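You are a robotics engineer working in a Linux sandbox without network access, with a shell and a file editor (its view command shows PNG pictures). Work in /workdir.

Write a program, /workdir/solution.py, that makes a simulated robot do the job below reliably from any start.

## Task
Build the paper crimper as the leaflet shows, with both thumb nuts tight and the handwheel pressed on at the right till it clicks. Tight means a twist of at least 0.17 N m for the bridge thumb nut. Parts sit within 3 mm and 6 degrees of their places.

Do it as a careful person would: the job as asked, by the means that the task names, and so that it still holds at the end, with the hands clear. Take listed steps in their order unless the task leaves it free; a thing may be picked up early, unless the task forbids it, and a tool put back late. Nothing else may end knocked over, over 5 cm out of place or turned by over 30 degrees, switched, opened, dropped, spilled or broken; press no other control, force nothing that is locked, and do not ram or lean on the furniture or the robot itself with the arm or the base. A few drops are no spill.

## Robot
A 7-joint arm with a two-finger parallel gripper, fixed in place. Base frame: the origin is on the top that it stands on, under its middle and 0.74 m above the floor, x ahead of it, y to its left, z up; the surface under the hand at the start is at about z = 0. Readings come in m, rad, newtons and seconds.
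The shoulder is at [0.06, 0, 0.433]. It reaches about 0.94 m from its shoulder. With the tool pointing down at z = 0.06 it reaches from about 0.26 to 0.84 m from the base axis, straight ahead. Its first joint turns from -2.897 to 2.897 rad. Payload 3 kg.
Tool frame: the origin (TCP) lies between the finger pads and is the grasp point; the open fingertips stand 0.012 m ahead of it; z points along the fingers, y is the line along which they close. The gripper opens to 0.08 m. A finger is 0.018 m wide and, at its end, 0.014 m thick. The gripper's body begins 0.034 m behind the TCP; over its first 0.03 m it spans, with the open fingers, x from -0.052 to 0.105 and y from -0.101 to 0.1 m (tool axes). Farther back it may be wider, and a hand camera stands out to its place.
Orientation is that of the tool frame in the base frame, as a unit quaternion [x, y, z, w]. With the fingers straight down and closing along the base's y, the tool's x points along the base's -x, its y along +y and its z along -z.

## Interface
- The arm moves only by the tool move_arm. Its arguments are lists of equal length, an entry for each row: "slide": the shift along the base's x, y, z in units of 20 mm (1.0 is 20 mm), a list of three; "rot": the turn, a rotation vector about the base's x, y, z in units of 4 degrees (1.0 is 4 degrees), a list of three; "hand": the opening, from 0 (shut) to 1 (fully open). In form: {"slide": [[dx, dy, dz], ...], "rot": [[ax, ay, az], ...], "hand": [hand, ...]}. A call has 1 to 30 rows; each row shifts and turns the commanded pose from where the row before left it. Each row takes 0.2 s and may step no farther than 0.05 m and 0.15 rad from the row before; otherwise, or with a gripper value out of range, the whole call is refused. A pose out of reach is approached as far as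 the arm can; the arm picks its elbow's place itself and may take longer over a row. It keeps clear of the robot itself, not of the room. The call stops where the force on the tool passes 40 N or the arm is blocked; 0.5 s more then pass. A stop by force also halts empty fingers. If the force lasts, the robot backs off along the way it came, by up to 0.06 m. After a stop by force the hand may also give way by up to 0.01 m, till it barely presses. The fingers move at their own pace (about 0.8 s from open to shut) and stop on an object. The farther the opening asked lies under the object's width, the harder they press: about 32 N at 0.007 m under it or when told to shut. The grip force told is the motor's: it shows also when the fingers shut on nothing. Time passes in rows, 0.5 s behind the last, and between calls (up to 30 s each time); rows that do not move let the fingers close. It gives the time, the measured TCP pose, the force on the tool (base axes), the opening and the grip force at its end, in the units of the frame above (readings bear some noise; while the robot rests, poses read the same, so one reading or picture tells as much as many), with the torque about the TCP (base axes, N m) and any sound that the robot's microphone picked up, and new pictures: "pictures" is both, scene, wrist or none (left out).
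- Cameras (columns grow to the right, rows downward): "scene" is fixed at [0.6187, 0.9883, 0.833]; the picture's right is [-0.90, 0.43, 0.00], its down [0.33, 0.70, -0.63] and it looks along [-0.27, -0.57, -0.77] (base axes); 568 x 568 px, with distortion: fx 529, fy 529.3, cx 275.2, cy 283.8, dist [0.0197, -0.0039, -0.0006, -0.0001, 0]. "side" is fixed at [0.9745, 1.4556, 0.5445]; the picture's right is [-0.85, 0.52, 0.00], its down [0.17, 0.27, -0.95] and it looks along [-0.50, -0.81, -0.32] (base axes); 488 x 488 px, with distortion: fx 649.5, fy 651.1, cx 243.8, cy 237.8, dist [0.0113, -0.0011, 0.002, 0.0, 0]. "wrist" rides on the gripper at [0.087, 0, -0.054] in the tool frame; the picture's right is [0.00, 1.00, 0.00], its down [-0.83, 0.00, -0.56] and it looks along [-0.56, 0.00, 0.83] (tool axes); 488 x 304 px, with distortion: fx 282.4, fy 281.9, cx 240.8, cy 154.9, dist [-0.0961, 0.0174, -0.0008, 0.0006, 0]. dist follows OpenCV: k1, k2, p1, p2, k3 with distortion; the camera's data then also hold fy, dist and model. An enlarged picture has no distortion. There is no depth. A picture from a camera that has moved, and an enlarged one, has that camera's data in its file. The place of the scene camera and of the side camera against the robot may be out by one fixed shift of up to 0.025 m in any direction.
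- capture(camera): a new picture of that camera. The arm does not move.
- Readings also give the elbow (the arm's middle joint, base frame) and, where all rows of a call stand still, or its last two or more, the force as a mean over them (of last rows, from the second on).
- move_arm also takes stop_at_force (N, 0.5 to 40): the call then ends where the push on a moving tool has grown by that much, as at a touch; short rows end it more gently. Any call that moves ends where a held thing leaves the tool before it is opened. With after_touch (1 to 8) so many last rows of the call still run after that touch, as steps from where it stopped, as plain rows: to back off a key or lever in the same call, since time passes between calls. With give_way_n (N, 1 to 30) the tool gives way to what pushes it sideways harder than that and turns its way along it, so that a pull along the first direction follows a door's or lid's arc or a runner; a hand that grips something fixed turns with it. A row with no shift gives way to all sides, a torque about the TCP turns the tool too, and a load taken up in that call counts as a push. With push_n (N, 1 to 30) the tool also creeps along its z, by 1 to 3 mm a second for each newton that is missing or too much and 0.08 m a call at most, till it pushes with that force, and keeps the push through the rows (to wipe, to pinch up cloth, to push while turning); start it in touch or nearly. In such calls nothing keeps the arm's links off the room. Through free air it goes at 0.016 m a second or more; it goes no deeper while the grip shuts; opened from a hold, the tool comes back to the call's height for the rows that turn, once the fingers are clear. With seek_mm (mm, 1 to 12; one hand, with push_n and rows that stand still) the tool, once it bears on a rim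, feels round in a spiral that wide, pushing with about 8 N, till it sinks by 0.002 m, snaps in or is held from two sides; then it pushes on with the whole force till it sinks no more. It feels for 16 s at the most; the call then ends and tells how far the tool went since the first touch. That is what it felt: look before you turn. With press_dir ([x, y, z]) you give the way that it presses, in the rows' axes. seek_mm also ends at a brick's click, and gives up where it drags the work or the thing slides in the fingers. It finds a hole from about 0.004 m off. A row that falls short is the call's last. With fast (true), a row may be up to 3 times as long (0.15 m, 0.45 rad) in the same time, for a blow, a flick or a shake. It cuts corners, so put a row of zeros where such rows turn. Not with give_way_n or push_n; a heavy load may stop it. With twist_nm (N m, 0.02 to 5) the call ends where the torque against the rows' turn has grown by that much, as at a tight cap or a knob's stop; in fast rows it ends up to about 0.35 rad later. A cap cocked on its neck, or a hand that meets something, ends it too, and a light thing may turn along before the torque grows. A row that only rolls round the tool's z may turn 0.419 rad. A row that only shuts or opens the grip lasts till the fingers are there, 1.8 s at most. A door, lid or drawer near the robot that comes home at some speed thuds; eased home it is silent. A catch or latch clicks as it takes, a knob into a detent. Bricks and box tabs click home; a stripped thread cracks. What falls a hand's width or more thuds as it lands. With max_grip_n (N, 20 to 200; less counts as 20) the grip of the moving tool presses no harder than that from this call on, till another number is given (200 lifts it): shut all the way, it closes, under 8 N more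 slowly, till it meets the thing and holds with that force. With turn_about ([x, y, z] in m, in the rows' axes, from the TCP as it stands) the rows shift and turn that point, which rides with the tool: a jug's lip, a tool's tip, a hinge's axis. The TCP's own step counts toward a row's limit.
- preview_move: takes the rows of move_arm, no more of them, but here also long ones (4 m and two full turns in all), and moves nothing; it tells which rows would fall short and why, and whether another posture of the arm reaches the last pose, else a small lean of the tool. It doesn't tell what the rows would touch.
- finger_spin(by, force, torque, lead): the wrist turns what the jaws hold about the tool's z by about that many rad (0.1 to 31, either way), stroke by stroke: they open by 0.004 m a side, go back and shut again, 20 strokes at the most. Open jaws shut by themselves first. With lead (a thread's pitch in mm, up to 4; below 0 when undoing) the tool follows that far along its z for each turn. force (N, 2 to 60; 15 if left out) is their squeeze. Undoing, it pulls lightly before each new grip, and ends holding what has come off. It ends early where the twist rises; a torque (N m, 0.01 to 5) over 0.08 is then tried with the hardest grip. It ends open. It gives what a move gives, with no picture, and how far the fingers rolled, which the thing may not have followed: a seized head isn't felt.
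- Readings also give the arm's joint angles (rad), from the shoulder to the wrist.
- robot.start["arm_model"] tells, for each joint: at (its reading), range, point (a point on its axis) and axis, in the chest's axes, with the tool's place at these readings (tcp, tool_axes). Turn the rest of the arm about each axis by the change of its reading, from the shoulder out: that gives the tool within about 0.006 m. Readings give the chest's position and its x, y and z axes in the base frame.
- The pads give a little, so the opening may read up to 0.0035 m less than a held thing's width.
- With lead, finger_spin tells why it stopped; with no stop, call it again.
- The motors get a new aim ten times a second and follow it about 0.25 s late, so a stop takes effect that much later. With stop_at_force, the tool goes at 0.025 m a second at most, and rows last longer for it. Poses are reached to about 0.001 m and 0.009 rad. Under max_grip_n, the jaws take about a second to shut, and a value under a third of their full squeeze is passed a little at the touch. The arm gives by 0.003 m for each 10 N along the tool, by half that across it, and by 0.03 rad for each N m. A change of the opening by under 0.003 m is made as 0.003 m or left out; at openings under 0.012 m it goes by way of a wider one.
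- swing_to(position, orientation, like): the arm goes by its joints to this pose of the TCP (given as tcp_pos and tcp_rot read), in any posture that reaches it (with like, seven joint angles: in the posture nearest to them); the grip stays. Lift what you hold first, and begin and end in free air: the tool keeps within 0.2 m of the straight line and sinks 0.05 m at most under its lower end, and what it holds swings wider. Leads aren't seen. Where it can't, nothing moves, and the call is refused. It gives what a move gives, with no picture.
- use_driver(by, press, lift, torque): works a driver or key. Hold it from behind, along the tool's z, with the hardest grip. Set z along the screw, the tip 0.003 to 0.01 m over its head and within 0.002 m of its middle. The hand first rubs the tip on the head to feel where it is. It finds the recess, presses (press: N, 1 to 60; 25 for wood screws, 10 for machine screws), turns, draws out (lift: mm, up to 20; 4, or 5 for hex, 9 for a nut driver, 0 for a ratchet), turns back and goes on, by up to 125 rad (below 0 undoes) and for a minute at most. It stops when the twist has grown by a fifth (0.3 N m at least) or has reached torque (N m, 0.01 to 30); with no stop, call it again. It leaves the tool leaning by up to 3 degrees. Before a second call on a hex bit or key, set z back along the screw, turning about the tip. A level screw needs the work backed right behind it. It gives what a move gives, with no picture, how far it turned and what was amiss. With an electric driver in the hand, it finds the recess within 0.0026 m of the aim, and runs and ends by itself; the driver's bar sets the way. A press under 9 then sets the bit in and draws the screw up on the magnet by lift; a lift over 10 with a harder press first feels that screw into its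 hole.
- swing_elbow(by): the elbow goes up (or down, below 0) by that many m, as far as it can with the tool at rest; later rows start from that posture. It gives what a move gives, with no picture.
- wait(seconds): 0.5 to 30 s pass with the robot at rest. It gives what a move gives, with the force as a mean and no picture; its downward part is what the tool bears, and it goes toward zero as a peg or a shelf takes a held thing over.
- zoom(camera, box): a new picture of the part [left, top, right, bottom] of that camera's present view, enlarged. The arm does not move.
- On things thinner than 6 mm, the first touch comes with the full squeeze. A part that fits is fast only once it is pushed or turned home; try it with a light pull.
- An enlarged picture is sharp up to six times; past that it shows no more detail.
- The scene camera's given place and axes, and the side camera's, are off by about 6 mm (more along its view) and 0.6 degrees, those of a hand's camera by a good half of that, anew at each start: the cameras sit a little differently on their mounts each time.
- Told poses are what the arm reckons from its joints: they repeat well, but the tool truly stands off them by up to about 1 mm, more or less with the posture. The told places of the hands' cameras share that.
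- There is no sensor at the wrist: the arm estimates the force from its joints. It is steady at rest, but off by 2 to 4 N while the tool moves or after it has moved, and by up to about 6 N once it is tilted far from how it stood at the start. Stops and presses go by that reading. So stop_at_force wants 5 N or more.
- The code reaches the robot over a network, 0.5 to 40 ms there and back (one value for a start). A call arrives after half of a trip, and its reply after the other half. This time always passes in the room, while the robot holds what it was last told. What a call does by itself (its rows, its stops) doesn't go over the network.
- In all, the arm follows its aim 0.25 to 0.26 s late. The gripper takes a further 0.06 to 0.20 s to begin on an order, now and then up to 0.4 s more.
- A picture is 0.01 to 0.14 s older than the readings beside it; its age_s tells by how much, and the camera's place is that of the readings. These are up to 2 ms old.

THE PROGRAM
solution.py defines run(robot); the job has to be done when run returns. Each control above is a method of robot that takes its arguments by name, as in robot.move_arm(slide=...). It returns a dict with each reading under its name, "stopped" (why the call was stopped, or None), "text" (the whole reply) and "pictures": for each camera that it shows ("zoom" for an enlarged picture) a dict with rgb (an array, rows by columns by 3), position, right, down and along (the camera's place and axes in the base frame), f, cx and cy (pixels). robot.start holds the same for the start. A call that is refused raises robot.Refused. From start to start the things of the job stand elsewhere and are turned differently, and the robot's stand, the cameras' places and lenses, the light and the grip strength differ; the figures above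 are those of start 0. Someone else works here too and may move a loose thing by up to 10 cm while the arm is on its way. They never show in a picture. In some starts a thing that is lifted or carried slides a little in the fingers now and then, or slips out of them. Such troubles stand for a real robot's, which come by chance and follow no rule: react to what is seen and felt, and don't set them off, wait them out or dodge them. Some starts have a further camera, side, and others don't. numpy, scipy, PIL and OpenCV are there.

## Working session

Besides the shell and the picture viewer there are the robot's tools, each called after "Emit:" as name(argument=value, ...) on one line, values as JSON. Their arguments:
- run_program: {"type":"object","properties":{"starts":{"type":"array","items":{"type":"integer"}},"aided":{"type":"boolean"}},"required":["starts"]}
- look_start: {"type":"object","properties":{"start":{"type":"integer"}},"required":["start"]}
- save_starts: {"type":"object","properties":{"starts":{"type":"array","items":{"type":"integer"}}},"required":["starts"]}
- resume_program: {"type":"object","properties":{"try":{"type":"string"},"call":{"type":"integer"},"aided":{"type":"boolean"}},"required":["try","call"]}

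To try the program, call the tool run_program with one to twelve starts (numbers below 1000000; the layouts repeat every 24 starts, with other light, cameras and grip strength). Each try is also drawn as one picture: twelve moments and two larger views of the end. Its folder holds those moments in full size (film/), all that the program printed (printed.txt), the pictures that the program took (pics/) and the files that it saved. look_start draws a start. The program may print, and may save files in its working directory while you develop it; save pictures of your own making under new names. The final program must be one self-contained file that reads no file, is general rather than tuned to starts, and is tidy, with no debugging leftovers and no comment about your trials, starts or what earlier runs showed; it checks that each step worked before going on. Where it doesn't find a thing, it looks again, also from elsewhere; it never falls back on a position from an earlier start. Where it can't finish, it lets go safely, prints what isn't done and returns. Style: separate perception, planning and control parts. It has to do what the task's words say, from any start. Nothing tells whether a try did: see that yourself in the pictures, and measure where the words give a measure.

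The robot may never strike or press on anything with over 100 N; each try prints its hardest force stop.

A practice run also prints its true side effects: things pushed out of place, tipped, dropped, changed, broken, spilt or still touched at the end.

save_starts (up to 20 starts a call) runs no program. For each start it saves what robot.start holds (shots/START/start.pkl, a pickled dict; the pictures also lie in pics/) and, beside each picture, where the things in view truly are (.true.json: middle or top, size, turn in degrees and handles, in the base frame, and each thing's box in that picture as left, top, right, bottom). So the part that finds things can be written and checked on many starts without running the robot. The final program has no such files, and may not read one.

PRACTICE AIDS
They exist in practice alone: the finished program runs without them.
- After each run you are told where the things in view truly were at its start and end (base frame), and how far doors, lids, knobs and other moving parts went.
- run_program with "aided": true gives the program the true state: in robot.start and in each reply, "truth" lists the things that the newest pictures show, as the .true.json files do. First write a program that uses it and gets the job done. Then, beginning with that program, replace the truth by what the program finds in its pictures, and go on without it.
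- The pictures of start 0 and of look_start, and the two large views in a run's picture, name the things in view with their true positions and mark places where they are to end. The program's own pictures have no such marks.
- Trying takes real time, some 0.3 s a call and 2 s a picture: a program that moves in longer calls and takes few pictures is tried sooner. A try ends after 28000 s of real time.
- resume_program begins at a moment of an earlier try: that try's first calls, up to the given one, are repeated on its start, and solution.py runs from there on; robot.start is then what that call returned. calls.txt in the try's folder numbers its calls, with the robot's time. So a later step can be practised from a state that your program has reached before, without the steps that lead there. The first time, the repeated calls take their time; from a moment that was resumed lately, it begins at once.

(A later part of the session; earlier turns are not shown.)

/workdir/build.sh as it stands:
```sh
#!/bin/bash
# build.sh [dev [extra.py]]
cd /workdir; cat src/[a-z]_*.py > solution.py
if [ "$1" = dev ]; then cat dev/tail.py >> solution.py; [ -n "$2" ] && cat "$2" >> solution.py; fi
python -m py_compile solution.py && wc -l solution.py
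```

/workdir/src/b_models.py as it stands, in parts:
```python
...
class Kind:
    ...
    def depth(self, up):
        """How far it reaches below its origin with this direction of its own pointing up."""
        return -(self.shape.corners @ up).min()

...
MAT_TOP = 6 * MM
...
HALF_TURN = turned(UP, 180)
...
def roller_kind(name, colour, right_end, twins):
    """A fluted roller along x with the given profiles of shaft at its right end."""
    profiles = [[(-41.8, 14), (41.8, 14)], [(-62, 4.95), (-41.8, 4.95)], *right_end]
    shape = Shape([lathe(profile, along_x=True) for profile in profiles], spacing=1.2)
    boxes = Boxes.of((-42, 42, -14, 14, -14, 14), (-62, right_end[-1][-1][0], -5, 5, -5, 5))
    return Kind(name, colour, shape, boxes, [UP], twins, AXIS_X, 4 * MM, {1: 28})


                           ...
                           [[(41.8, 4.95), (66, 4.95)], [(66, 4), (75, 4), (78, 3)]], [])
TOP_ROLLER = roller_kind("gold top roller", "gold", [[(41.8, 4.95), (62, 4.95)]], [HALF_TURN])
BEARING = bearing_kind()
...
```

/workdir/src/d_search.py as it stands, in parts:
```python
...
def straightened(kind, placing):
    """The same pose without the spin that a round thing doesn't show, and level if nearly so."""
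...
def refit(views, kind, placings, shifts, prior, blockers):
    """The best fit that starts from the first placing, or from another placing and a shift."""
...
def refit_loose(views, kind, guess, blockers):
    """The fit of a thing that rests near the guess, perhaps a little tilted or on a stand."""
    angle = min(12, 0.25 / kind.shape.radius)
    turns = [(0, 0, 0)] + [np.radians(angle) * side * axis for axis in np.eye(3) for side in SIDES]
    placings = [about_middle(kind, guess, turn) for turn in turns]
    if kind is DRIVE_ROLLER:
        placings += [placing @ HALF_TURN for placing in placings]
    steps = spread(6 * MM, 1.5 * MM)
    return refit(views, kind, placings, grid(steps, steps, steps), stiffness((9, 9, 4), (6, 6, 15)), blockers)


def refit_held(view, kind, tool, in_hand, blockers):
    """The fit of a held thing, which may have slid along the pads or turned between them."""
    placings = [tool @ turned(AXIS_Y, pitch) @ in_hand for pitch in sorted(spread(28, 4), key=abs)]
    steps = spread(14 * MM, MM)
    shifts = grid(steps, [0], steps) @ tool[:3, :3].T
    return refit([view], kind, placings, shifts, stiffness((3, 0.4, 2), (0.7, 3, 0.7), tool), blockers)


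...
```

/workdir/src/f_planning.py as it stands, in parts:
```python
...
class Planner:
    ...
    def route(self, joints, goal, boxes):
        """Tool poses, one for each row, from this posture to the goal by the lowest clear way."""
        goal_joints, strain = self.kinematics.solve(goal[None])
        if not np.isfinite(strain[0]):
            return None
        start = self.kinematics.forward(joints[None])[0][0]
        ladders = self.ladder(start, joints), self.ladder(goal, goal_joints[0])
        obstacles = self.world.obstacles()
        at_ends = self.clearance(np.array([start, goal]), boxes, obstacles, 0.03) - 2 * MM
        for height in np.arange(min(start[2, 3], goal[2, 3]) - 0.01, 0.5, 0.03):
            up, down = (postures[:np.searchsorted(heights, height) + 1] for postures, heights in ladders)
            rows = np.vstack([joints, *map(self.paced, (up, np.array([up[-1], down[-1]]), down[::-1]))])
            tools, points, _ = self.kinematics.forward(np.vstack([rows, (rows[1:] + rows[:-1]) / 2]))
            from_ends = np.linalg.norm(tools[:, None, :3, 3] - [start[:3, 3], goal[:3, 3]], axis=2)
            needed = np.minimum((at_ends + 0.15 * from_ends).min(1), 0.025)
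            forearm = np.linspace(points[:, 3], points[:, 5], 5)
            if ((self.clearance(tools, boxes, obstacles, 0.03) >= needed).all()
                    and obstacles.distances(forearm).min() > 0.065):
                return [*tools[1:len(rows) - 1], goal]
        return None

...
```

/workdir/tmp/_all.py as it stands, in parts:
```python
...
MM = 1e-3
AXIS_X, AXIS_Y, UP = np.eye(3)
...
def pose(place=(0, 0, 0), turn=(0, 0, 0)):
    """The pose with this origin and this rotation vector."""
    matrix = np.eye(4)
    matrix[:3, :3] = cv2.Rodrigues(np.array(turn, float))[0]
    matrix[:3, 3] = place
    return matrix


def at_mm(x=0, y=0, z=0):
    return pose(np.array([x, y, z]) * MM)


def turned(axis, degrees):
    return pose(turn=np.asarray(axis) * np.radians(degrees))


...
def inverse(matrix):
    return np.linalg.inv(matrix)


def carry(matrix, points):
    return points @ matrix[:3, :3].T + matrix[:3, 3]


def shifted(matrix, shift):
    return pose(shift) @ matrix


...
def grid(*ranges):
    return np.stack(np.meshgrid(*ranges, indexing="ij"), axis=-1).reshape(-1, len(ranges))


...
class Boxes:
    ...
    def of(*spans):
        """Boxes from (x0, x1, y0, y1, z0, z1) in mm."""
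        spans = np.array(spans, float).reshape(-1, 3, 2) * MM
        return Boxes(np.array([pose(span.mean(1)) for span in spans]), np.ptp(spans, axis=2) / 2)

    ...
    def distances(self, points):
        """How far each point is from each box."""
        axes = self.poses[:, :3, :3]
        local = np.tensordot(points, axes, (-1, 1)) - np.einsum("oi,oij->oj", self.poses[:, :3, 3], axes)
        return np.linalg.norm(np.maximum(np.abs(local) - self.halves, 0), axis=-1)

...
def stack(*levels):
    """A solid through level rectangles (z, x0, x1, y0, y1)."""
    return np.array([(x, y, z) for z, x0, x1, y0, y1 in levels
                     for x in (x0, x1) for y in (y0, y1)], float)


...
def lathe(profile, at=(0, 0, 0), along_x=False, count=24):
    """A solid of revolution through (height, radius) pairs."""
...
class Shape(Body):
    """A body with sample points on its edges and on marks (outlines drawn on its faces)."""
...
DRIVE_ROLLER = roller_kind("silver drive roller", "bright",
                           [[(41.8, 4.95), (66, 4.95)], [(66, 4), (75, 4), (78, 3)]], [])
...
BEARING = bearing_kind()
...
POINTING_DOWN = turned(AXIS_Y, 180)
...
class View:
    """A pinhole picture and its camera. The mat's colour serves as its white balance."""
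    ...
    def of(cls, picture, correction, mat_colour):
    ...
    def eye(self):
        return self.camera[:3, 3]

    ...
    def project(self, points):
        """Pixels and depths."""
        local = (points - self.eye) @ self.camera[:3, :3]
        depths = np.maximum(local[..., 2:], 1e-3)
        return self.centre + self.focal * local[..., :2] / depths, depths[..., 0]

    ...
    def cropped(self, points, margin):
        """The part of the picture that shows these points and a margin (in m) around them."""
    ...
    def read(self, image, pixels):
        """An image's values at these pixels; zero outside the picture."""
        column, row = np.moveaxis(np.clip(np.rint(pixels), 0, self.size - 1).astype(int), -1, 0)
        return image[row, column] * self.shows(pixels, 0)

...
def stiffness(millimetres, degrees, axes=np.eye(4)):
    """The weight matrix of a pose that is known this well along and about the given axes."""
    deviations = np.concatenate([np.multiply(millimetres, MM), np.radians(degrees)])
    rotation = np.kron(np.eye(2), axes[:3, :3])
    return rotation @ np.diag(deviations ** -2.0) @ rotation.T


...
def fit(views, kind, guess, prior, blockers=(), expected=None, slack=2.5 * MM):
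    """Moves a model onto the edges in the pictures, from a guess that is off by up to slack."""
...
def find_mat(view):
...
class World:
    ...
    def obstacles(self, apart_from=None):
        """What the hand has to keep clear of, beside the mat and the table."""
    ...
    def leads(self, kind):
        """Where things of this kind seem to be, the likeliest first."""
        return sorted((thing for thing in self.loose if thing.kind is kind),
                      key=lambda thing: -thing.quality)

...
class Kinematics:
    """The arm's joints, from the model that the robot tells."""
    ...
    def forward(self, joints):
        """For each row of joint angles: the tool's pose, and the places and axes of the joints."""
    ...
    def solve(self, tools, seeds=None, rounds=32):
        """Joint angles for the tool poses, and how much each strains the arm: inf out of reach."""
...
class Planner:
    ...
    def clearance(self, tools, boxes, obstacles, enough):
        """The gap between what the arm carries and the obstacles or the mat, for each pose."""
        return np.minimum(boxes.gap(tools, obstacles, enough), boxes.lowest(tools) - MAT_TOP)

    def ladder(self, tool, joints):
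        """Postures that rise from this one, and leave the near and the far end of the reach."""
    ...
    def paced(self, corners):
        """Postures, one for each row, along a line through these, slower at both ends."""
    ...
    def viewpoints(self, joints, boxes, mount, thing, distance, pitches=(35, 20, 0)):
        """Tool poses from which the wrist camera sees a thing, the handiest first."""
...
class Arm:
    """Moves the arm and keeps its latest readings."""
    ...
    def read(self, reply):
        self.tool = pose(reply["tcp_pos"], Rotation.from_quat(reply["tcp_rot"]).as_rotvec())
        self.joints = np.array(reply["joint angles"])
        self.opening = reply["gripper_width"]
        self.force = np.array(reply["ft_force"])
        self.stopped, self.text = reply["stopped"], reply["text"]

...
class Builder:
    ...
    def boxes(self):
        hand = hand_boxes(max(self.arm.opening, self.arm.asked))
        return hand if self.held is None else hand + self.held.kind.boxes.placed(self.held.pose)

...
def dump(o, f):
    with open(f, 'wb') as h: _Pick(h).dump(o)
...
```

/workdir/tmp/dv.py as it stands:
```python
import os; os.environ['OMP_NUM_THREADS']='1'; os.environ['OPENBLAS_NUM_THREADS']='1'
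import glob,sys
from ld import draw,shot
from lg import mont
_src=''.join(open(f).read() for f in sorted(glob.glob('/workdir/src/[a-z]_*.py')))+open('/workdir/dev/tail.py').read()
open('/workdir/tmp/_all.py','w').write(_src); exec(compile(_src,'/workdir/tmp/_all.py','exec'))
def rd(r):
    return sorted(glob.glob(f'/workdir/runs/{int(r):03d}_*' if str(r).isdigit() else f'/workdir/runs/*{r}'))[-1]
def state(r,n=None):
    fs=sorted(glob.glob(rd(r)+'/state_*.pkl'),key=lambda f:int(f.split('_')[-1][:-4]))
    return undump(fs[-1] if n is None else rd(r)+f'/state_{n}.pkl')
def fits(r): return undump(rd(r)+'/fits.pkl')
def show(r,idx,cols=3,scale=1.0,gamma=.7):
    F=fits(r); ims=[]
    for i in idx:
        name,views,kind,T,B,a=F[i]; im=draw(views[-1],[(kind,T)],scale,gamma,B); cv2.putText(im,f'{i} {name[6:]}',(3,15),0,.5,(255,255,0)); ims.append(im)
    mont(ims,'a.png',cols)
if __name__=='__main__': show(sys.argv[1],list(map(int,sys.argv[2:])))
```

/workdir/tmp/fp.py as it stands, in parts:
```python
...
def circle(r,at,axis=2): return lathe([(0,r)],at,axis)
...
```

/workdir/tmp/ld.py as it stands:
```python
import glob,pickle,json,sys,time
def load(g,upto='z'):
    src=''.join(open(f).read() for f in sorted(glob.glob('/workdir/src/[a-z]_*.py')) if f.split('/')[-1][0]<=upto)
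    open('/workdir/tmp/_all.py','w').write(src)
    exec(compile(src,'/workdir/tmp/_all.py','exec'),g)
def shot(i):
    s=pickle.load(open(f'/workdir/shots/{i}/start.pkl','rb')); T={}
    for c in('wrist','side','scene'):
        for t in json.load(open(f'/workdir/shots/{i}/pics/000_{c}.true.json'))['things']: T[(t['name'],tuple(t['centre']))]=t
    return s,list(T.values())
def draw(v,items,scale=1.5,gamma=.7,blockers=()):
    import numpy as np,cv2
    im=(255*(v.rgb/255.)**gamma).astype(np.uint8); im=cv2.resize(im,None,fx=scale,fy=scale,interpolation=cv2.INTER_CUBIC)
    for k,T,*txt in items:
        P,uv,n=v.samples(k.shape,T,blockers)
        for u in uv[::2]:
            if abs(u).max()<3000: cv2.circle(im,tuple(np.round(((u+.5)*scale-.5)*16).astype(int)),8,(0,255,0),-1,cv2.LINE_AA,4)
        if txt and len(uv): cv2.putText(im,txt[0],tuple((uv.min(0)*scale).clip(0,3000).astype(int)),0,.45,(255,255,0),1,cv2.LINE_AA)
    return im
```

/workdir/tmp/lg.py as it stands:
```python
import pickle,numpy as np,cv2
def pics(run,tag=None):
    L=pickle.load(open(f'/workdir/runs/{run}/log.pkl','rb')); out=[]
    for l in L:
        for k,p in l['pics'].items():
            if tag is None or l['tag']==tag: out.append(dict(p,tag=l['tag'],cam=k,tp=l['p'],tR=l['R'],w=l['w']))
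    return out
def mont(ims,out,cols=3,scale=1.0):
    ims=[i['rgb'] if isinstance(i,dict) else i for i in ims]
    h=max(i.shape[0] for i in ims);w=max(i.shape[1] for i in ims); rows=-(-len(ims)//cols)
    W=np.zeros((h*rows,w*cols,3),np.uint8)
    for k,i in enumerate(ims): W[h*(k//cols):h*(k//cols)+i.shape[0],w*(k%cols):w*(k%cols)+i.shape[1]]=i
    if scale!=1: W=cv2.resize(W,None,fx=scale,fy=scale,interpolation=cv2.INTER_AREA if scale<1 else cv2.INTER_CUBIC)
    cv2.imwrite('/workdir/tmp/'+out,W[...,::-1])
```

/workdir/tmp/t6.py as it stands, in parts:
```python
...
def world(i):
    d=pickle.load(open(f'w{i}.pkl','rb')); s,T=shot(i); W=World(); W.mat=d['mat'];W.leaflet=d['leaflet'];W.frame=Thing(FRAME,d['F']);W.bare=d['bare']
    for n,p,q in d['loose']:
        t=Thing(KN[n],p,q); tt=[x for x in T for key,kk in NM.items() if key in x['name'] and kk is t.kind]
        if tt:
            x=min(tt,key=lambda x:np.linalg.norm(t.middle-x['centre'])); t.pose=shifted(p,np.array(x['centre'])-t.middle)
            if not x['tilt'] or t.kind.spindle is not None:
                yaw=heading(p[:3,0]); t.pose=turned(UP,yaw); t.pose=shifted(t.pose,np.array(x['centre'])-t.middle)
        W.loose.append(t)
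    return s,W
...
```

View /workdir/tmp/a.png

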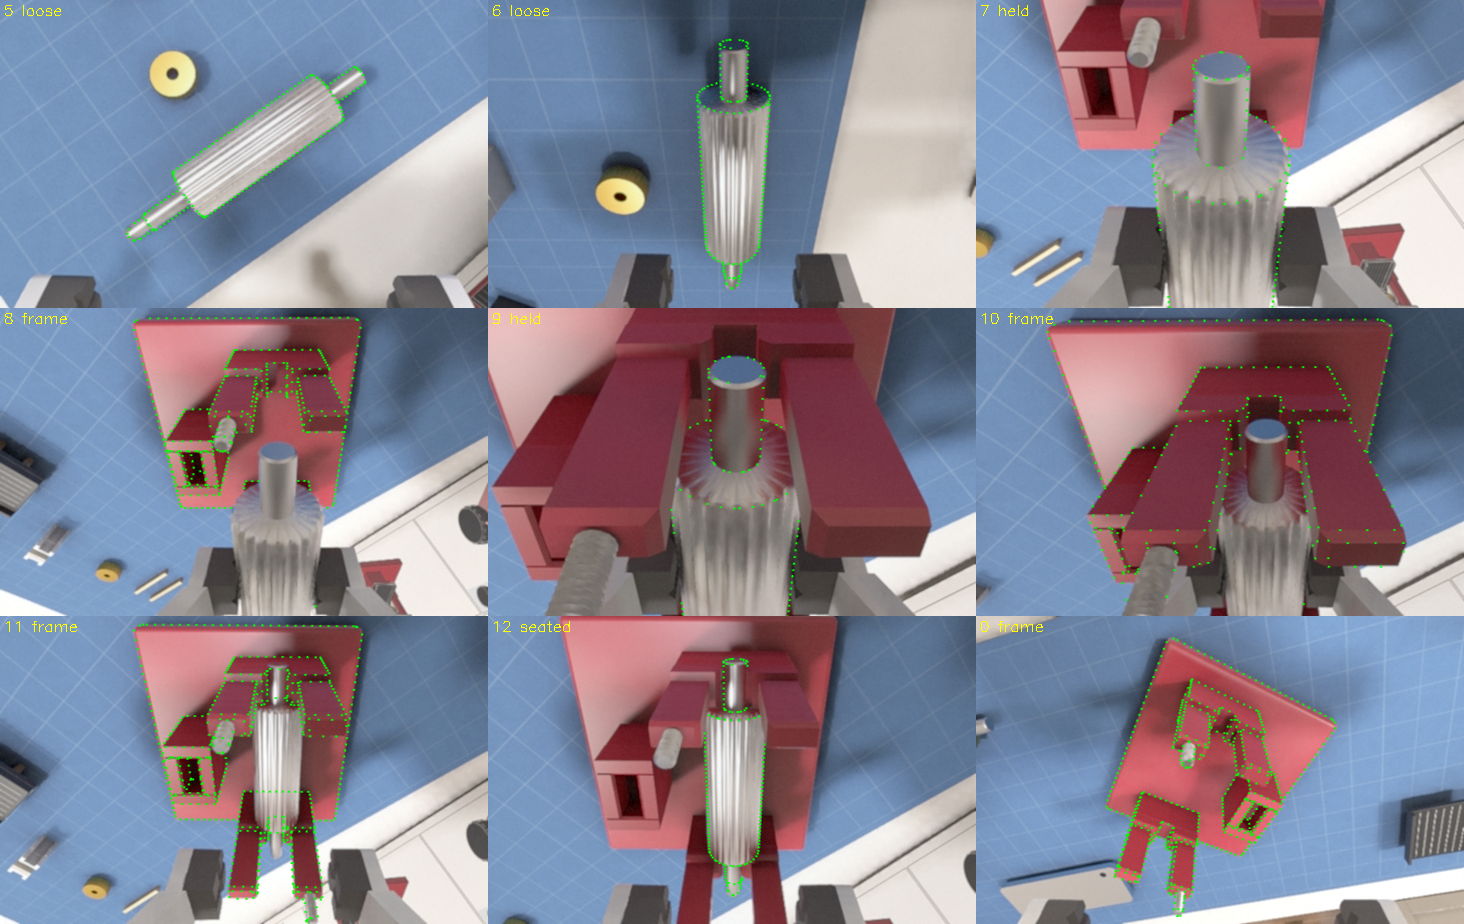

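```bash
cd /workdir/tmp; cat > t9.py <<'E'
from dv import *
b,n,a=state(8); P=b.planner; W=b.world
th=W.leads(BEARING)[0]; vs=P.viewpoints(b.arm.joints,b.boxes(),b.eyes.mount,th,.17)
tools,pts,_=P.kinematics.forward(b.arm.joints[None]); fa=np.linspace(pts[:,3],pts[:,5],5); print(fa[:,0].round(3)); print(W.obstacles().distances(fa).min(-1), W.obstacles().distances(fa).argmin(-1))
l=P.ladder(tools[0],b.arm.joints); print(l[1], P.clearance(P.kinematics.forward(l[0])[0],b.boxes(),W.obstacles(),.03))
g=vs[0]; gj=P.kinematics.solve(g[None])[0]; l=P.ladder(g,gj[0]); print(l[1], P.clearance(P.kinematics.forward(l[0])[0],b.boxes(),W.obstacles(),.03))
F=fits(8)
for R in (14,13.7,13.4,13.1):
    prof=[[(-41.8,R),(41.8,R)],[(-62,4.95),(-41.8,4.95)],[(41.8,4.95),(66,4.95)],[(66,4),(75,4),(78,3)]]
    DRIVE_ROLLER.shape=Shape([lathe(p,along_x=True) for p in prof],spacing=1.2); o=f'{R}'
    for i in (5,6,7,9,12):
        name,views,kind,T,B,a=F[i]; r=globals()[name].__closure__[0].cell_contents(*a)
        if name=='refit_held': h=inverse(a[2])@r.pose; o+=f' | q{r.quality:.2f} {np.round(h[:3,3]*1e3,1)} p{np.degrees(np.arcsin(h[2,0])):.1f}'
        else: o+=f' | q{r.quality:.2f} z{r.pose[2,3]*1e3:.1f} p{np.degrees(np.arcsin(r.pose[2,0])):.1f}'
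    print(o)
E
python t9.py
```

```text
[[ 0.24  -0.003  0.705]
 [ 0.281  0.017  0.618]
 [ 0.321  0.036  0.531]
 [ 0.362  0.056  0.444]
 [ 0.403  0.075  0.356]]
[[0.36171043]
 [0.32755486]
 [0.28094901]
 [0.26284769]
 [0.24828595]] [[ 2]
 [ 1]
 [ 1]
 [ 1]
 [17]]
[0.14637313 0.17637313 0.20637313 0.23637313 0.26637313 0.29637313
 0.32637313 0.35637313 0.38637313 0.41637313 0.44637313 0.47637313
 0.50637313 0.53637313 0.56637313] [0.02722457 0.03       0.03       0.03       0.03       0.03
 0.03       0.03       0.03       0.03       0.03       0.03
 0.03       0.03       0.03      ]
[0.09255269 0.12255269 0.15255269 0.18255269 0.21255269 0.24255269
 0.27255269 0.30255269 0.33255269 0.36255269 0.39255269 0.42255269
 0.45255269 0.48255269 0.51255269] [0.03 0.03 0.03 0.03 0.03 0.03 0.03 0.03 0.03 0.03 0.03 0.03 0.03 0.03
 0.03]
14 | q0.81 z21.2 p-0.1 | q0.76 z22.3 p0.3 | q0.69 [-11.   -0.5   4.4] p-2.3 | q0.71 [-11.1  -0.5   4.2] p-3.4 | q0.65 z54.4 p-0.5
13.7 | q0.82 z21.6 p0.0 | q0.75 z22.7 p0.1 | q0.66 [-8.4 -0.6 10.7] p8.2 | q0.70 [-9.9 -0.9  9.2] p3.9 | q0.67 z55.2 p-1.0
13.4 | q0.78 z21.9 p0.0 | q0.69 z23.6 p-0.6 | q0.71 [-10.1   0.3   5.9] p1.1 | q0.73 [-9.6 -0.4  9.7] p4.7 | q0.64 z56.1 p-1.7
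13.1 | q0.76 z22.3 p-0.1 | q0.69 z29.2 p-3.7 | q0.67 [-9.7 -0.1  6. ] p1.7 | q0.72 [-9.8 -0.4  8.7] p3.6 | q0.56 z62.6 p0.9
```

```bash
cd /workdir/tmp; cat > t9.py <<'E'
from dv import *
b,n,a=state(8); P=b.planner; W=b.world
th=W.leads(BEARING)[0]; vs=P.viewpoints(b.arm.joints,b.boxes(),b.eyes.mount,th,.17)
g=vs[0]; gj=P.kinematics.solve(g[None])[0][0]; print(b.arm.joints,gj.round(2),g[:3,3])
rows=P.paced(np.array([b.arm.joints,gj])); tools,pts,_=P.kinematics.forward(rows); print(len(rows),P.clearance(tools,b.boxes(),W.obstacles(),.03).min()); fa=np.linspace(pts[:,3],pts[:,5],5); print(W.obstacles().distances(fa).min())
F=fits(8); ims=[]
for i in (7,9):
    name,views,kind,T,B,a=F[i]; T=a[2]@at_mm(z=-1.3)@a[3]
    ims.append(draw(views[0].cropped(carry(T,np.array([[-.062,0,0],[-.02,0,0]])),.017),[(kind,T)],3,.8,B))
mont(ims,'a.png',2)
E
python t9.py
```

```text
[-0.199  0.342  0.408  2.578 -0.667  0.316 -0.824] [-0.14  0.46 -0.1   2.54 -0.14  0.74 -0.11] [ 0.35065224 -0.09750024  0.09255269]
21 -0.004445997396477424
0.23807543468508024
```

View /workdir/tmp/a.png

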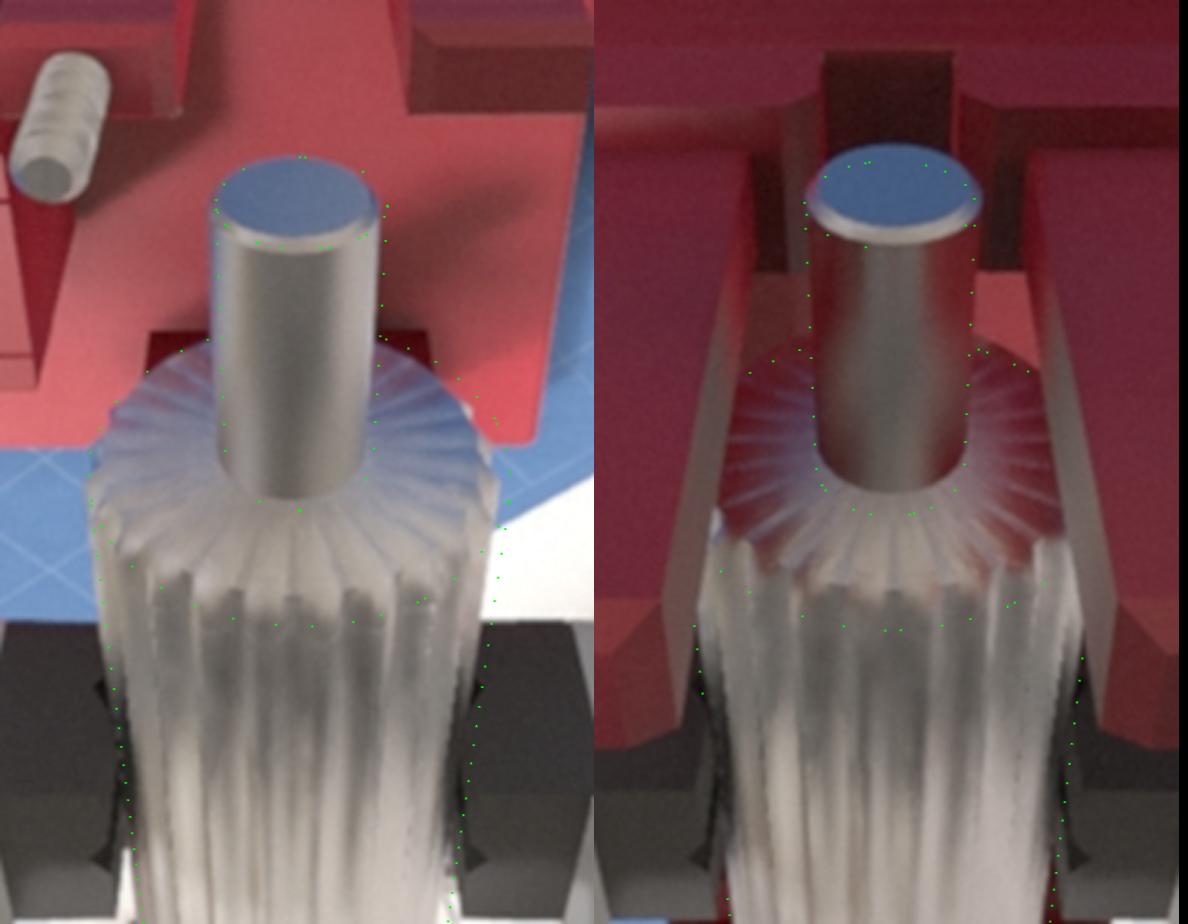

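```bash
cd /workdir/src; python - <<'E'
s=open('f_planning.py').read()
s=s.replace('''        ladders = self.ladder(start, joints), self.ladder(goal, goal_joints[0])
''','''        joints = self.kinematics.solve(start[None], joints)[0][0]
        ladders = self.ladder(start, joints), self.ladder(goal, goal_joints[0])
''')
open('f_planning.py','w').write(s)
s=open('b_models.py').read()
s=s.replace("profiles = [[(-41.8, 14), (41.8, 14)], [(-62, 4.95), (-41.8, 4.95)], *right_end]","profiles = [[(-41.8, 13.7), (41.8, 13.7)], [(-62, 4.4), (-61.4, 4.95), (-41.8, 4.95)], *right_end]")
s=s.replace('[[(41.8, 4.95), (62, 4.95)]], [HALF_TURN])','[[(41.8, 4.95), (61.4, 4.95), (62, 4.4)]],\n                         [HALF_TURN])')
open('b_models.py','w').write(s)
s=open('d_search.py').read()
s=s.replace('''    return refit(views, kind, placings, grid(steps, steps, steps), stiffness((9, 9, 4), (6, 6, 15)), blockers)
''','''    free = refit(views, kind, placings, grid(steps, steps, steps), stiffness((9, 9, 4), (6, 6, 15)), blockers)
    level = straightened(kind, free.pose)
    rise = level[2, 3] - kind.depth(level[2, :3]) - np.array([0, MAT_TOP, MAT_TOP + kind.stand])
    rise = rise[np.abs(rise).argmin()]
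    if abs(rise) > 2.5 * MM or np.abs(level[2, :3]).max() < 0.9999:
        return free
    resting = fit(views, kind, shifted(level, -rise * UP), stiffness((3, 3, 0.3), (0.2, 0.2, 5)), blockers)
    return resting if resting.quality > free.quality - 0.06 else free
''')
s=s.replace('''    return refit([view], kind, placings, shifts, stiffness((3, 0.4, 2), (0.7, 3, 0.7), tool), blockers)
''','''    slid = refit([view], kind, placings, shifts, stiffness((3, 0.4, 2), (0.7, 3, 0.7), tool), blockers)
    still = fit([view], kind, placings[0], stiffness((0.5, 0.4, 0.5), (0.5, 0.5, 0.5), tool), blockers)
    return slid if slid.quality > still.quality + 0.06 else still
''')
open('d_search.py','w').write(s)
E
../build.sh dev
```

```text
2043 solution.py
```

Emit:
run_program(starts=[6])

```text
start 6: the program ran to its end; ended at 145 s after 71 calls; force stops 0; side effects: pressed on wallx+ with the arm or base; picture: runs/009_start6/film.png
truly, at the start (base frame, m): paper crimper frame middle [0.481, 0.141, 0.064], turned 94.0 degrees; silver drive roller middle [0.592, 0.366, 0.024], turned -55.0 degrees; gold top roller middle [0.276, 0.05, 0.024], turned -44.0 degrees; white bearing block middle [0.308, -0.097, 0.02], turned -11.0 degrees; black pressure block middle [0.266, -0.032, 0.014], turned 51.0 degrees; white bearing block middle [0.677, 0.278, 0.02], turned -45.0 degrees; black pressure block middle [0.788, 0.344, 0.014], turned -174.0 degrees; silver bridge middle [0.424, -0.071, 0.017], turned 45.0 degrees; black feed plate middle [0.686, 0.191, 0.02], turned 45.0 degrees; bridge thumb nut middle [0.251, -0.091, 0.012], turned -86.0 degrees; bridge thumb nut middle [0.636, 0.332, 0.012], turned -44.0 degrees; black handwheel middle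 [0.761, 0.266, 0.034], turned -136.0 degrees; paper crimper leaflet middle [0.312, 0.365, 0.133], turned 53.0 degrees; blue project board middle [0.509, 0.127, 0.011], turned 45.0 degrees
truly, at the end (base frame, m): paper crimper frame middle [0.481, 0.141, 0.064], turned 94.0 degrees; silver drive roller middle [0.462, 0.147, 0.056], turned 4.0 degrees; gold top roller middle [0.276, 0.05, 0.024], turned -42.0 degrees; white bearing block middle [0.308, -0.097, 0.02], turned -11.0 degrees; black pressure block middle [0.266, -0.032, 0.014], turned 51.0 degrees; white bearing block middle [0.677, 0.278, 0.02], turned -45.0 degrees; black pressure block middle [0.788, 0.344, 0.014], turned -174.0 degrees; silver bridge middle [0.424, -0.071, 0.017], turned 45.0 degrees; black feed plate middle [0.686, 0.191, 0.02], turned 45.0 degrees; bridge thumb nut middle [0.251, -0.091, 0.012], turned -86.0 degrees; bridge thumb nut middle [0.636, 0.332, 0.012], turned -44.0 degrees; black handwheel middle [0.761, 0.266, 0.034], turned -136.0 degrees; blue project board middle [0.509, 0.127, 0.011], turned 45.0 degrees
EXC Setback('given up')
white bearing block: the arm was stopped: stopped in row 19: the arm was blocked (forearm on something outside); the commanded pose is now the measurewhite bearing block: the arm was stopped: stopped in row 19: the arm was blocked (forearm on something outside); the commanded pose is now the measurewhite bearing block: the arm was stopped: stopped in row 19: the arm was blocked (forearm on something outside); the commanded pose is now the measureTraceback (most recent call last):
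<run_path>.Setback: given up
calls 71 sim 145.1 cpu 50 wall 140
```

```bash
cd /workdir; sed -n '8,60p' runs/009_start6/dev.txt | cut -c1-260 | grep -v File | head -30; python - <<'E'
import pickle
L=pickle.load(open('/workdir/runs/009_start6/log.pkl','rb'))
for i,(n,k,o) in enumerate(L):
    if i>52 and n=='move_arm': print(i+1,len(k['slide']),o['tcp_pos'],o['joint angles'],o['elbow'])
E
```

```text
  #32 [5] loose roller q0.77 (s0.62 c1.00 v1.00) d-0.0 -0.0 -1.9 -0.3 -1.3 -0.0 at [593.  366.2  19.9]
#34 t82 take silver drive roller p0 r0 w28 [-10.   6.] c0.6
  #35 [6] loose roller q0.72 (s0.56 c0.97 v1.00) d0.0 0.0 3.6 -0.0 0.1 -0.1 at [593.1 366.2  23.4]
  #38 move_arm {'stop_at_force': 9} z0.0296 f[-1.0, -0.8, 0.0] w0.0384 None 
  #45 [7] held roller q0.74 (s0.63 c0.96 v0.68) d-0.2 -0.5 -0.4 0.0 -0.3 -0.3
  #46 [8] frame frame q0.80 (s0.70 c0.90 v0.70) d0.3 -0.3 0.1 -0.0 -0.0 -0.0
  #48 [9] held roller q0.68 (s0.63 c0.76 v0.54) d-0.0 -0.3 -0.1 -0.0 -0.1 0.1
  #49 [10] frame frame q0.74 (s0.78 c0.71 v0.57) d-0.1 0.3 -0.1 0.0 0.1 0.2
#50 t99 insert 
  #51 move_arm {'stop_at_force': 12} z0.0623 f[-1.9, -0.3, 0.5] w0.0273 None 
  #54 [11] frame frame q0.72 (s0.68 c0.76 v1.00) d-0.0 -0.2 0.0 -0.0 -0.1 -0.2
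  #55 [12] seated roller q0.67 (s0.53 c0.88 v0.80) d-0.2 0.7 -0.0 1.2 1.3 0.3
#55 t106 do ===== 1 white bearing block
  #59 [13] loose block q0.91 (s0.85 c1.00 v1.00) d-0.1 0.0 -1.1 0.1 0.5 0.0 at [308.1 -97.1  20. ]
  #61 move_arm {} z0.0771 f[0.1, 1.5, -1.3] w0.0264 stopped in row 19: the arm was blocked (forearm on something outside); the commanded pose is now the measured one the forearm leant on something, up to 43 N hardest press of base, trunk or arm so far: 43 N st
white bearing block: the arm was stopped: stopped in row 19: the arm was blocked (forearm on something outside); the commanded pose is now the measured one
  #63 move_arm {} z0.0932 f[-1.6, 1.4, 0.0] w0.0264 None hardest press of base, trunk or arm so far: 43 N stops so far: 1
  #64 [14] loose block q0.90 (s0.83 c1.00 v1.00) d-0.1 0.0 -1.2 0.1 0.4 0.0 at [308. -97.  20.]
  #66 move_arm {} z0.0768 f[1.3, 1.5, -1.3] w0.0264 stopped in row 19: the arm was blocked (forearm on something outside); the commanded pose is now the measured one the forearm leant on something, up to 37 N hardest press of base, trunk or arm so far: 43 N st
white bearing block: the arm was stopped: stopped in row 19: the arm was blocked (forearm on something outside); the commanded pose is now the measured one
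  #68 move_arm {} z0.0929 f[-1.2, 1.1, 0.5] w0.0264 None hardest press of base, trunk or arm so far: 43 N stops so far: 2
  #69 [15] loose block q0.91 (s0.85 c1.00 v1.00) d-0.1 0.0 -1.2 0.2 0.4 0.0 at [308.1 -97.1  20. ]
  #71 move_arm {} z0.0793 f[-1.0, 1.9, -1.4] w0.0264 stopped in row 19: the arm was blocked (forearm on something outside); the commanded pose is now the measured one the forearm leant on something, up to 168 N hardest press of base, trunk or arm so far: 168 N
white bearing block: the arm was stopped: stopped in row 19: the arm was blocked (forearm on something outside); the commanded pose is now the measured one
Traceback (most recent call last):
57 16 [0.4279, -0.0336, 0.1705] [-0.791, 0.274, 0.654, 2.559, -0.267, 0.752, -0.36] [0.2, -0.0702, 0.7201]
58 16 [0.349, -0.1119, 0.0918] [-0.808, 0.508, 0.37, 2.51, -0.305, 0.803, 0.211] [0.234, -0.1387, 0.672]
61 27 [0.3081, -0.131, 0.0771] [-1.698, 0.73, 0.726, 2.665, -0.316, 0.546, -1.606] [0.0819, -0.2619, 0.6271]
63 25 [0.3488, -0.1111, 0.0932] [-0.845, 0.51, 0.405, 2.515, -0.332, 0.805, 0.23] [0.2309, -0.143, 0.6722]
66 27 [0.3083, -0.1305, 0.0768] [-1.696, 0.733, 0.73, 2.663, -0.354, 0.548, -1.539] [0.0822, -0.262, 0.6268]
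68 25 [0.3488, -0.1106, 0.0929] [-0.864, 0.515, 0.422, 2.512, -0.349, 0.812, 0.248] [0.229, -0.146, 0.6708]
71 27 [0.3121, -0.1287, 0.0793] [-1.709, 0.744, 0.75, 2.658, -0.391, 0.565, -1.524] [0.0802, -0.2629, 0.625]
```

View /workdir/runs/009_start6/film.png

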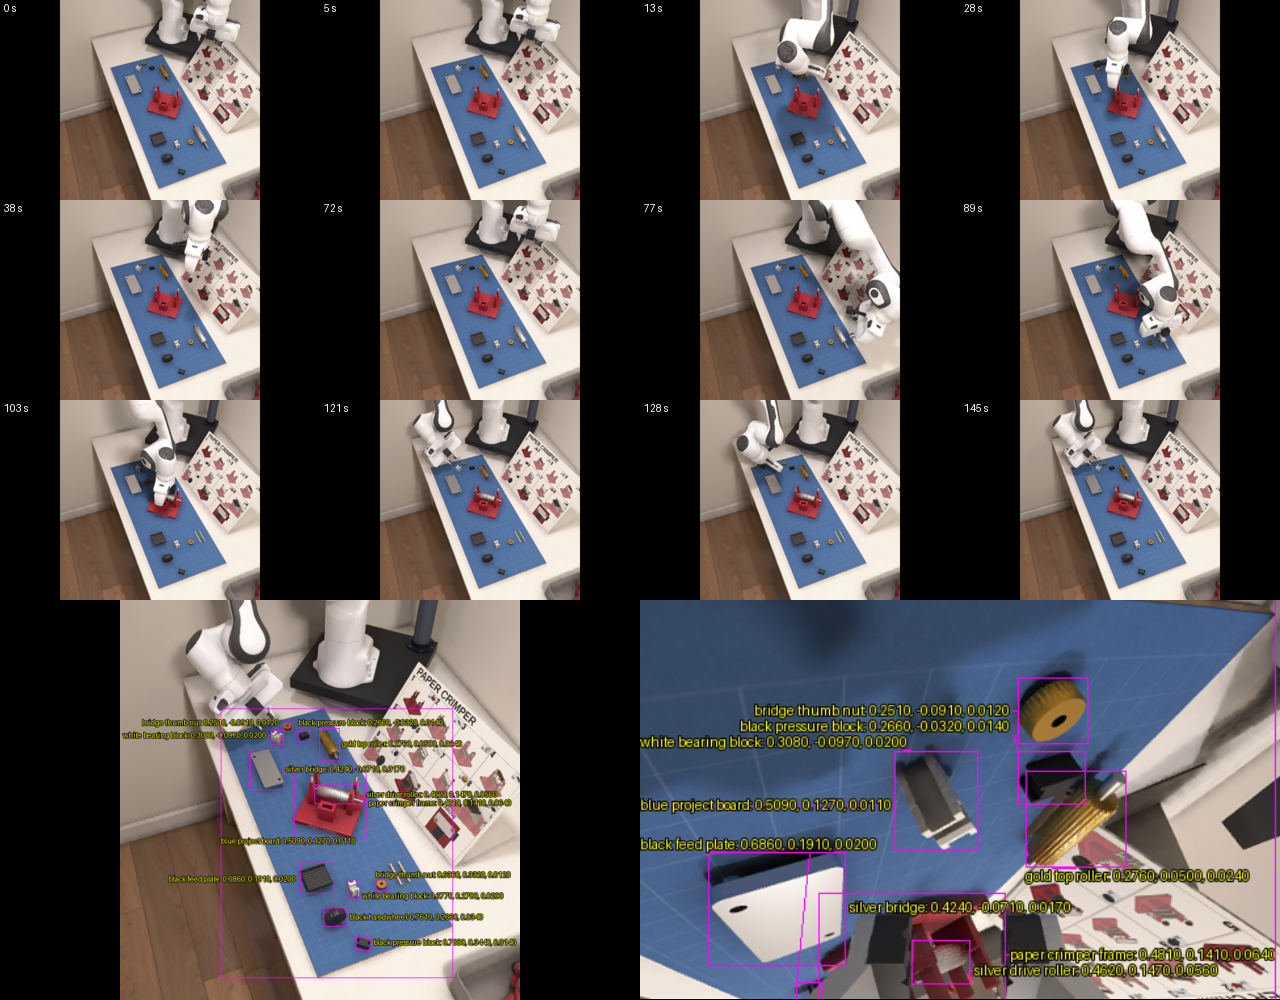

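```bash
cd /workdir/tmp; cat > t3.py <<'E'
from ld import *; load(globals()); from lg import mont
ims=[]
for i in range(12):
    s=shot(i)[0]; d=pickle.load(open(f'w{i}.pkl','rb')); mat=d['mat']; row=[]
    print(i,'base in mat',np.round(carry(inverse(mat),np.array([.06,0,0]))[:2],2),'home',np.round(carry(inverse(mat),np.array(s['tcp_pos'])),2),'elbow',np.round(carry(inverse(mat),np.array(s['elbow'])),2))
    for cam in('scene','side'):
        p=s['pictures'][cam]; w=View.of(p,np.eye(4),0); m=find_mat(w)
        if m[:3,0]@mat[:3,0]<0: m=m@HALF_TURN
        xs=np.arange(-.9,-.3,.004); ys=np.arange(.5,-.35,-.004)
        P=np.stack([*np.meshgrid(xs,ys),np.zeros((len(ys),len(xs)))],-1)
        uv=w.project(carry(m if cam=='scene' or np.linalg.norm(m[:3,3]-mat[:3,3])<.06 else mat,P))[0].astype(np.float32)
        im=cv2.remap(w.rgb,uv,None,cv2.INTER_LINEAR)
        for x in(-.7,-.6): cv2.line(im,(int((x+.9)/.004),190),(int((x+.9)/.004),225),(0,255,0),1)
        cv2.putText(im,str(i),(3,15),0,.5,(255,255,0)); ims.append(im)
mont(ims,'a.png',8)
E
python t3.py
cat > ../dev/x1.py <<'E'
def DEV(robot):
    K=Kinematics(robot.start); arm=Arm(robot); q0=arm.joints
    g=pose((.62,.0,.2))@turned(UP,-130)@POINTING_DOWN@turned(AXIS_Y,20)
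    q,s=K.solve(g[None]); print(q0,q,s)
    o=robot.swing_to(position=g[:3,3].tolist(),orientation=Rotation.from_matrix(g[:3,:3]).as_quat().tolist(),like=q[0].tolist()); print(o['text'])
    pickle.dump((K.forward(np.linspace(q0,q[0],40))[0],robot.start['pictures']['scene']),open('path.pkl','wb'))
E
../build.sh dev dev/x1.py; grep swing ../runs/006_start0/calls.txt | head
```

```text
0 base in mat [-0.49  0.29] home [-0.25 -0.07  0.4 ] elbow [-0.51  0.3   0.76]
1 base in mat [-0.4   0.33] home [-0.33 -0.2   0.34] elbow [-0.39  0.23  0.74]
2 base in mat [-0.43  0.28] home [-0.06  0.07  0.36] elbow [-0.46  0.23  0.76]
3 base in mat [-0.41  0.28] home [0.04 0.28 0.36] elbow [-0.39  0.28  0.76]
4 base in mat [-0.48  0.26] home [0.06 0.39 0.37] elbow [-0.37  0.3   0.74]
5 base in mat [-0.41  0.23] home [-0.18 -0.13  0.32] elbow [-0.43  0.2   0.75]
6 base in mat [-0.41  0.23] home [-0.03  0.24  0.35] elbow [-0.46  0.23  0.75]
7 base in mat [-0.42  0.25] home [-0.15 -0.02  0.32] elbow [-0.44  0.27  0.76]
8 base in mat [-0.43  0.23] home [-0.09  0.27  0.4 ] elbow [-0.54  0.22  0.73]
9 base in mat [0.26 0.22] home [-0.09  0.07  0.34] elbow [0.29 0.24 0.76]
10 base in mat [-0.41  0.26] home [0.04 0.03 0.34] elbow [-0.34  0.22  0.75]
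11 base in mat [-0.36  0.3 ] home [-0.27 -0.23  0.32] elbow [-0.34  0.19  0.74]
2049 solution.py
```

View /workdir/tmp/a.png

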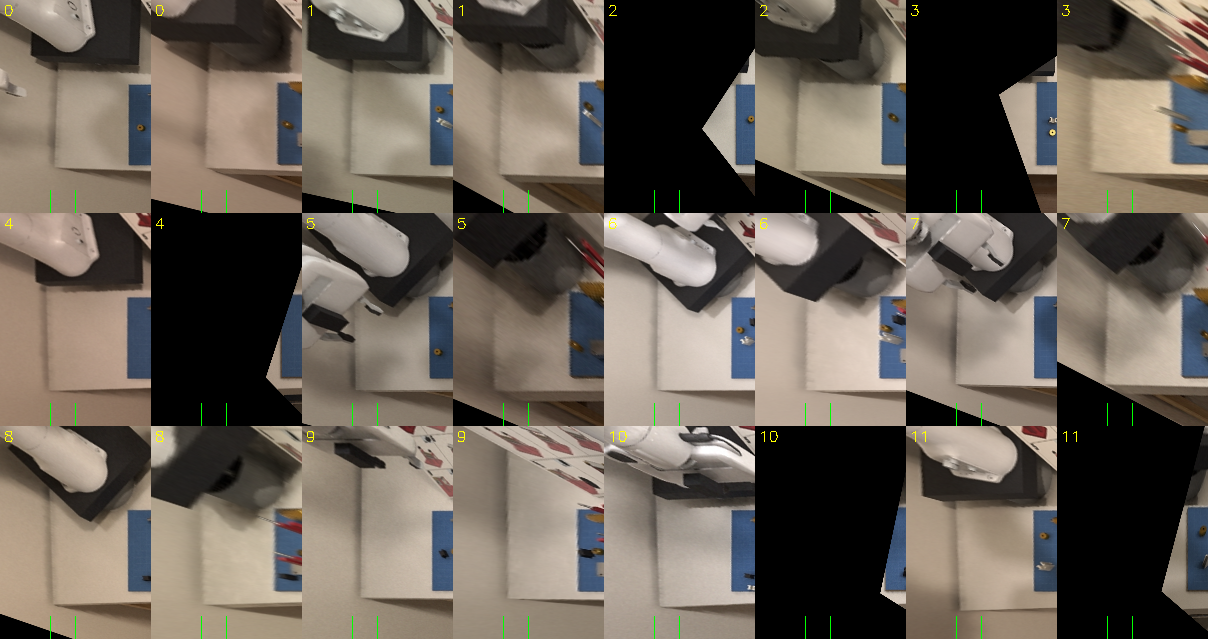

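Emit:
run_program(starts=[6], aided=true)

```text
start 6: the program ran to its end; ended at 3 s after 1 calls; force stops 0; side effects: none; picture: runs/010_start6/film.png
truly, at the start (base frame, m): paper crimper frame middle [0.481, 0.141, 0.064], turned 94.0 degrees; silver drive roller middle [0.592, 0.366, 0.024], turned -55.0 degrees; gold top roller middle [0.276, 0.05, 0.024], turned -44.0 degrees; white bearing block middle [0.308, -0.097, 0.02], turned -11.0 degrees; black pressure block middle [0.266, -0.032, 0.014], turned 51.0 degrees; white bearing block middle [0.677, 0.278, 0.02], turned -45.0 degrees; black pressure block middle [0.788, 0.344, 0.014], turned -174.0 degrees; silver bridge middle [0.424, -0.071, 0.017], turned 45.0 degrees; black feed plate middle [0.686, 0.191, 0.02], turned 45.0 degrees; bridge thumb nut middle [0.251, -0.091, 0.012], turned -86.0 degrees; bridge thumb nut middle [0.636, 0.332, 0.012], turned -44.0 degrees; black handwheel middle [0.761, 0.266, 0.034], turned -136.0 degrees; paper crimper leaflet middle [0.312, 0.365, 0.133], turned 53.0 degrees; blue project board middle [0.509, 0.127, 0.011], turned 45.0 degrees
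truly, at the end (base frame, m): paper crimper frame middle [0.481, 0.141, 0.064], turned 94.0 degrees; silver drive roller middle [0.592, 0.366, 0.024], turned -55.0 degrees; gold top roller middle [0.276, 0.05, 0.024], turned -44.0 degrees; white bearing block middle [0.308, -0.097, 0.02], turned -11.0 degrees; black pressure block middle [0.266, -0.032, 0.014], turned 51.0 degrees; white bearing block middle [0.677, 0.278, 0.02], turned -45.0 degrees; black pressure block middle [0.788, 0.344, 0.014], turned -174.0 degrees; silver bridge middle [0.424, -0.071, 0.017], turned 45.0 degrees; black feed plate middle [0.686, 0.191, 0.02], turned 45.0 degrees; bridge thumb nut middle [0.251, -0.091, 0.012], turned -86.0 degrees; bridge thumb nut middle [0.636, 0.332, 0.012], turned -44.0 degrees; black handwheel middle [0.761, 0.266, 0.034], turned -136.0 degrees; blue project board middle [0.509, 0.127, 0.011], turned 45.0 degrees
[ 0.771 -0.394  0.052  2.714  0.028  0.822  0.801] [[-0.47970393  0.42103492  0.45991475  2.3084478   0.38981441  0.26282959
time_s: 2.7
tcp_pos: [0.6198, -0.0004, 0.2005]
tcp_rot: [0.892, 0.418, 0.157, -0.074]
ft_force: [-1.2, 2.5, -1.5]
ft_torque: [-0.29, 0.01, 0.04]
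gripper_width: 0.08
grasp_force: 0.0
joint angles: [-0.466, 0.417, 0.447, 2.306, 0.407, 0.271, 1.812]
elbow: [0.2511, -0.0561, 0.6922]
chest position: [-0.0001, -0.0, 0.433]
chest axes: [[1.0, -0.0001, 0.0], [0.0001, 1.0, 0.0], [0.0, 0.0, 1.0]]
calls 1 sim 2.7 cpu 0 wall 1
```

```bash
cd /workdir/tmp; ls ../runs/010_start6/film; cat > t9.py <<'E'
from dv import *
T,p=pickle.load(open('../runs/010_start6/path.pkl','rb')); w=View.of(p,np.eye(4),0); ims=[]
for f in sorted(glob.glob('../runs/010_start6/film/*.png'))[:12]:
    im=cv2.imread(f)[...,::-1].copy(); k=im.shape[1]/568
    for u in w.project(T[:,:3,3])[0]: cv2.circle(im,tuple((u*k).astype(int)),1,(0,255,0),-1)
    ims.append(im[:int(330*k),int(180*k):int(520*k)])
mont(ims,'a.png',4)
E
python t9.py
```

```text
00_0s.png
01_0s.png
02_0s.png
03_0s.png
04_0s.png
05_0s.png
06_3s.png
07_3s.png
08_3s.png
09_3s.png
10_3s.png
11_3s.png
```

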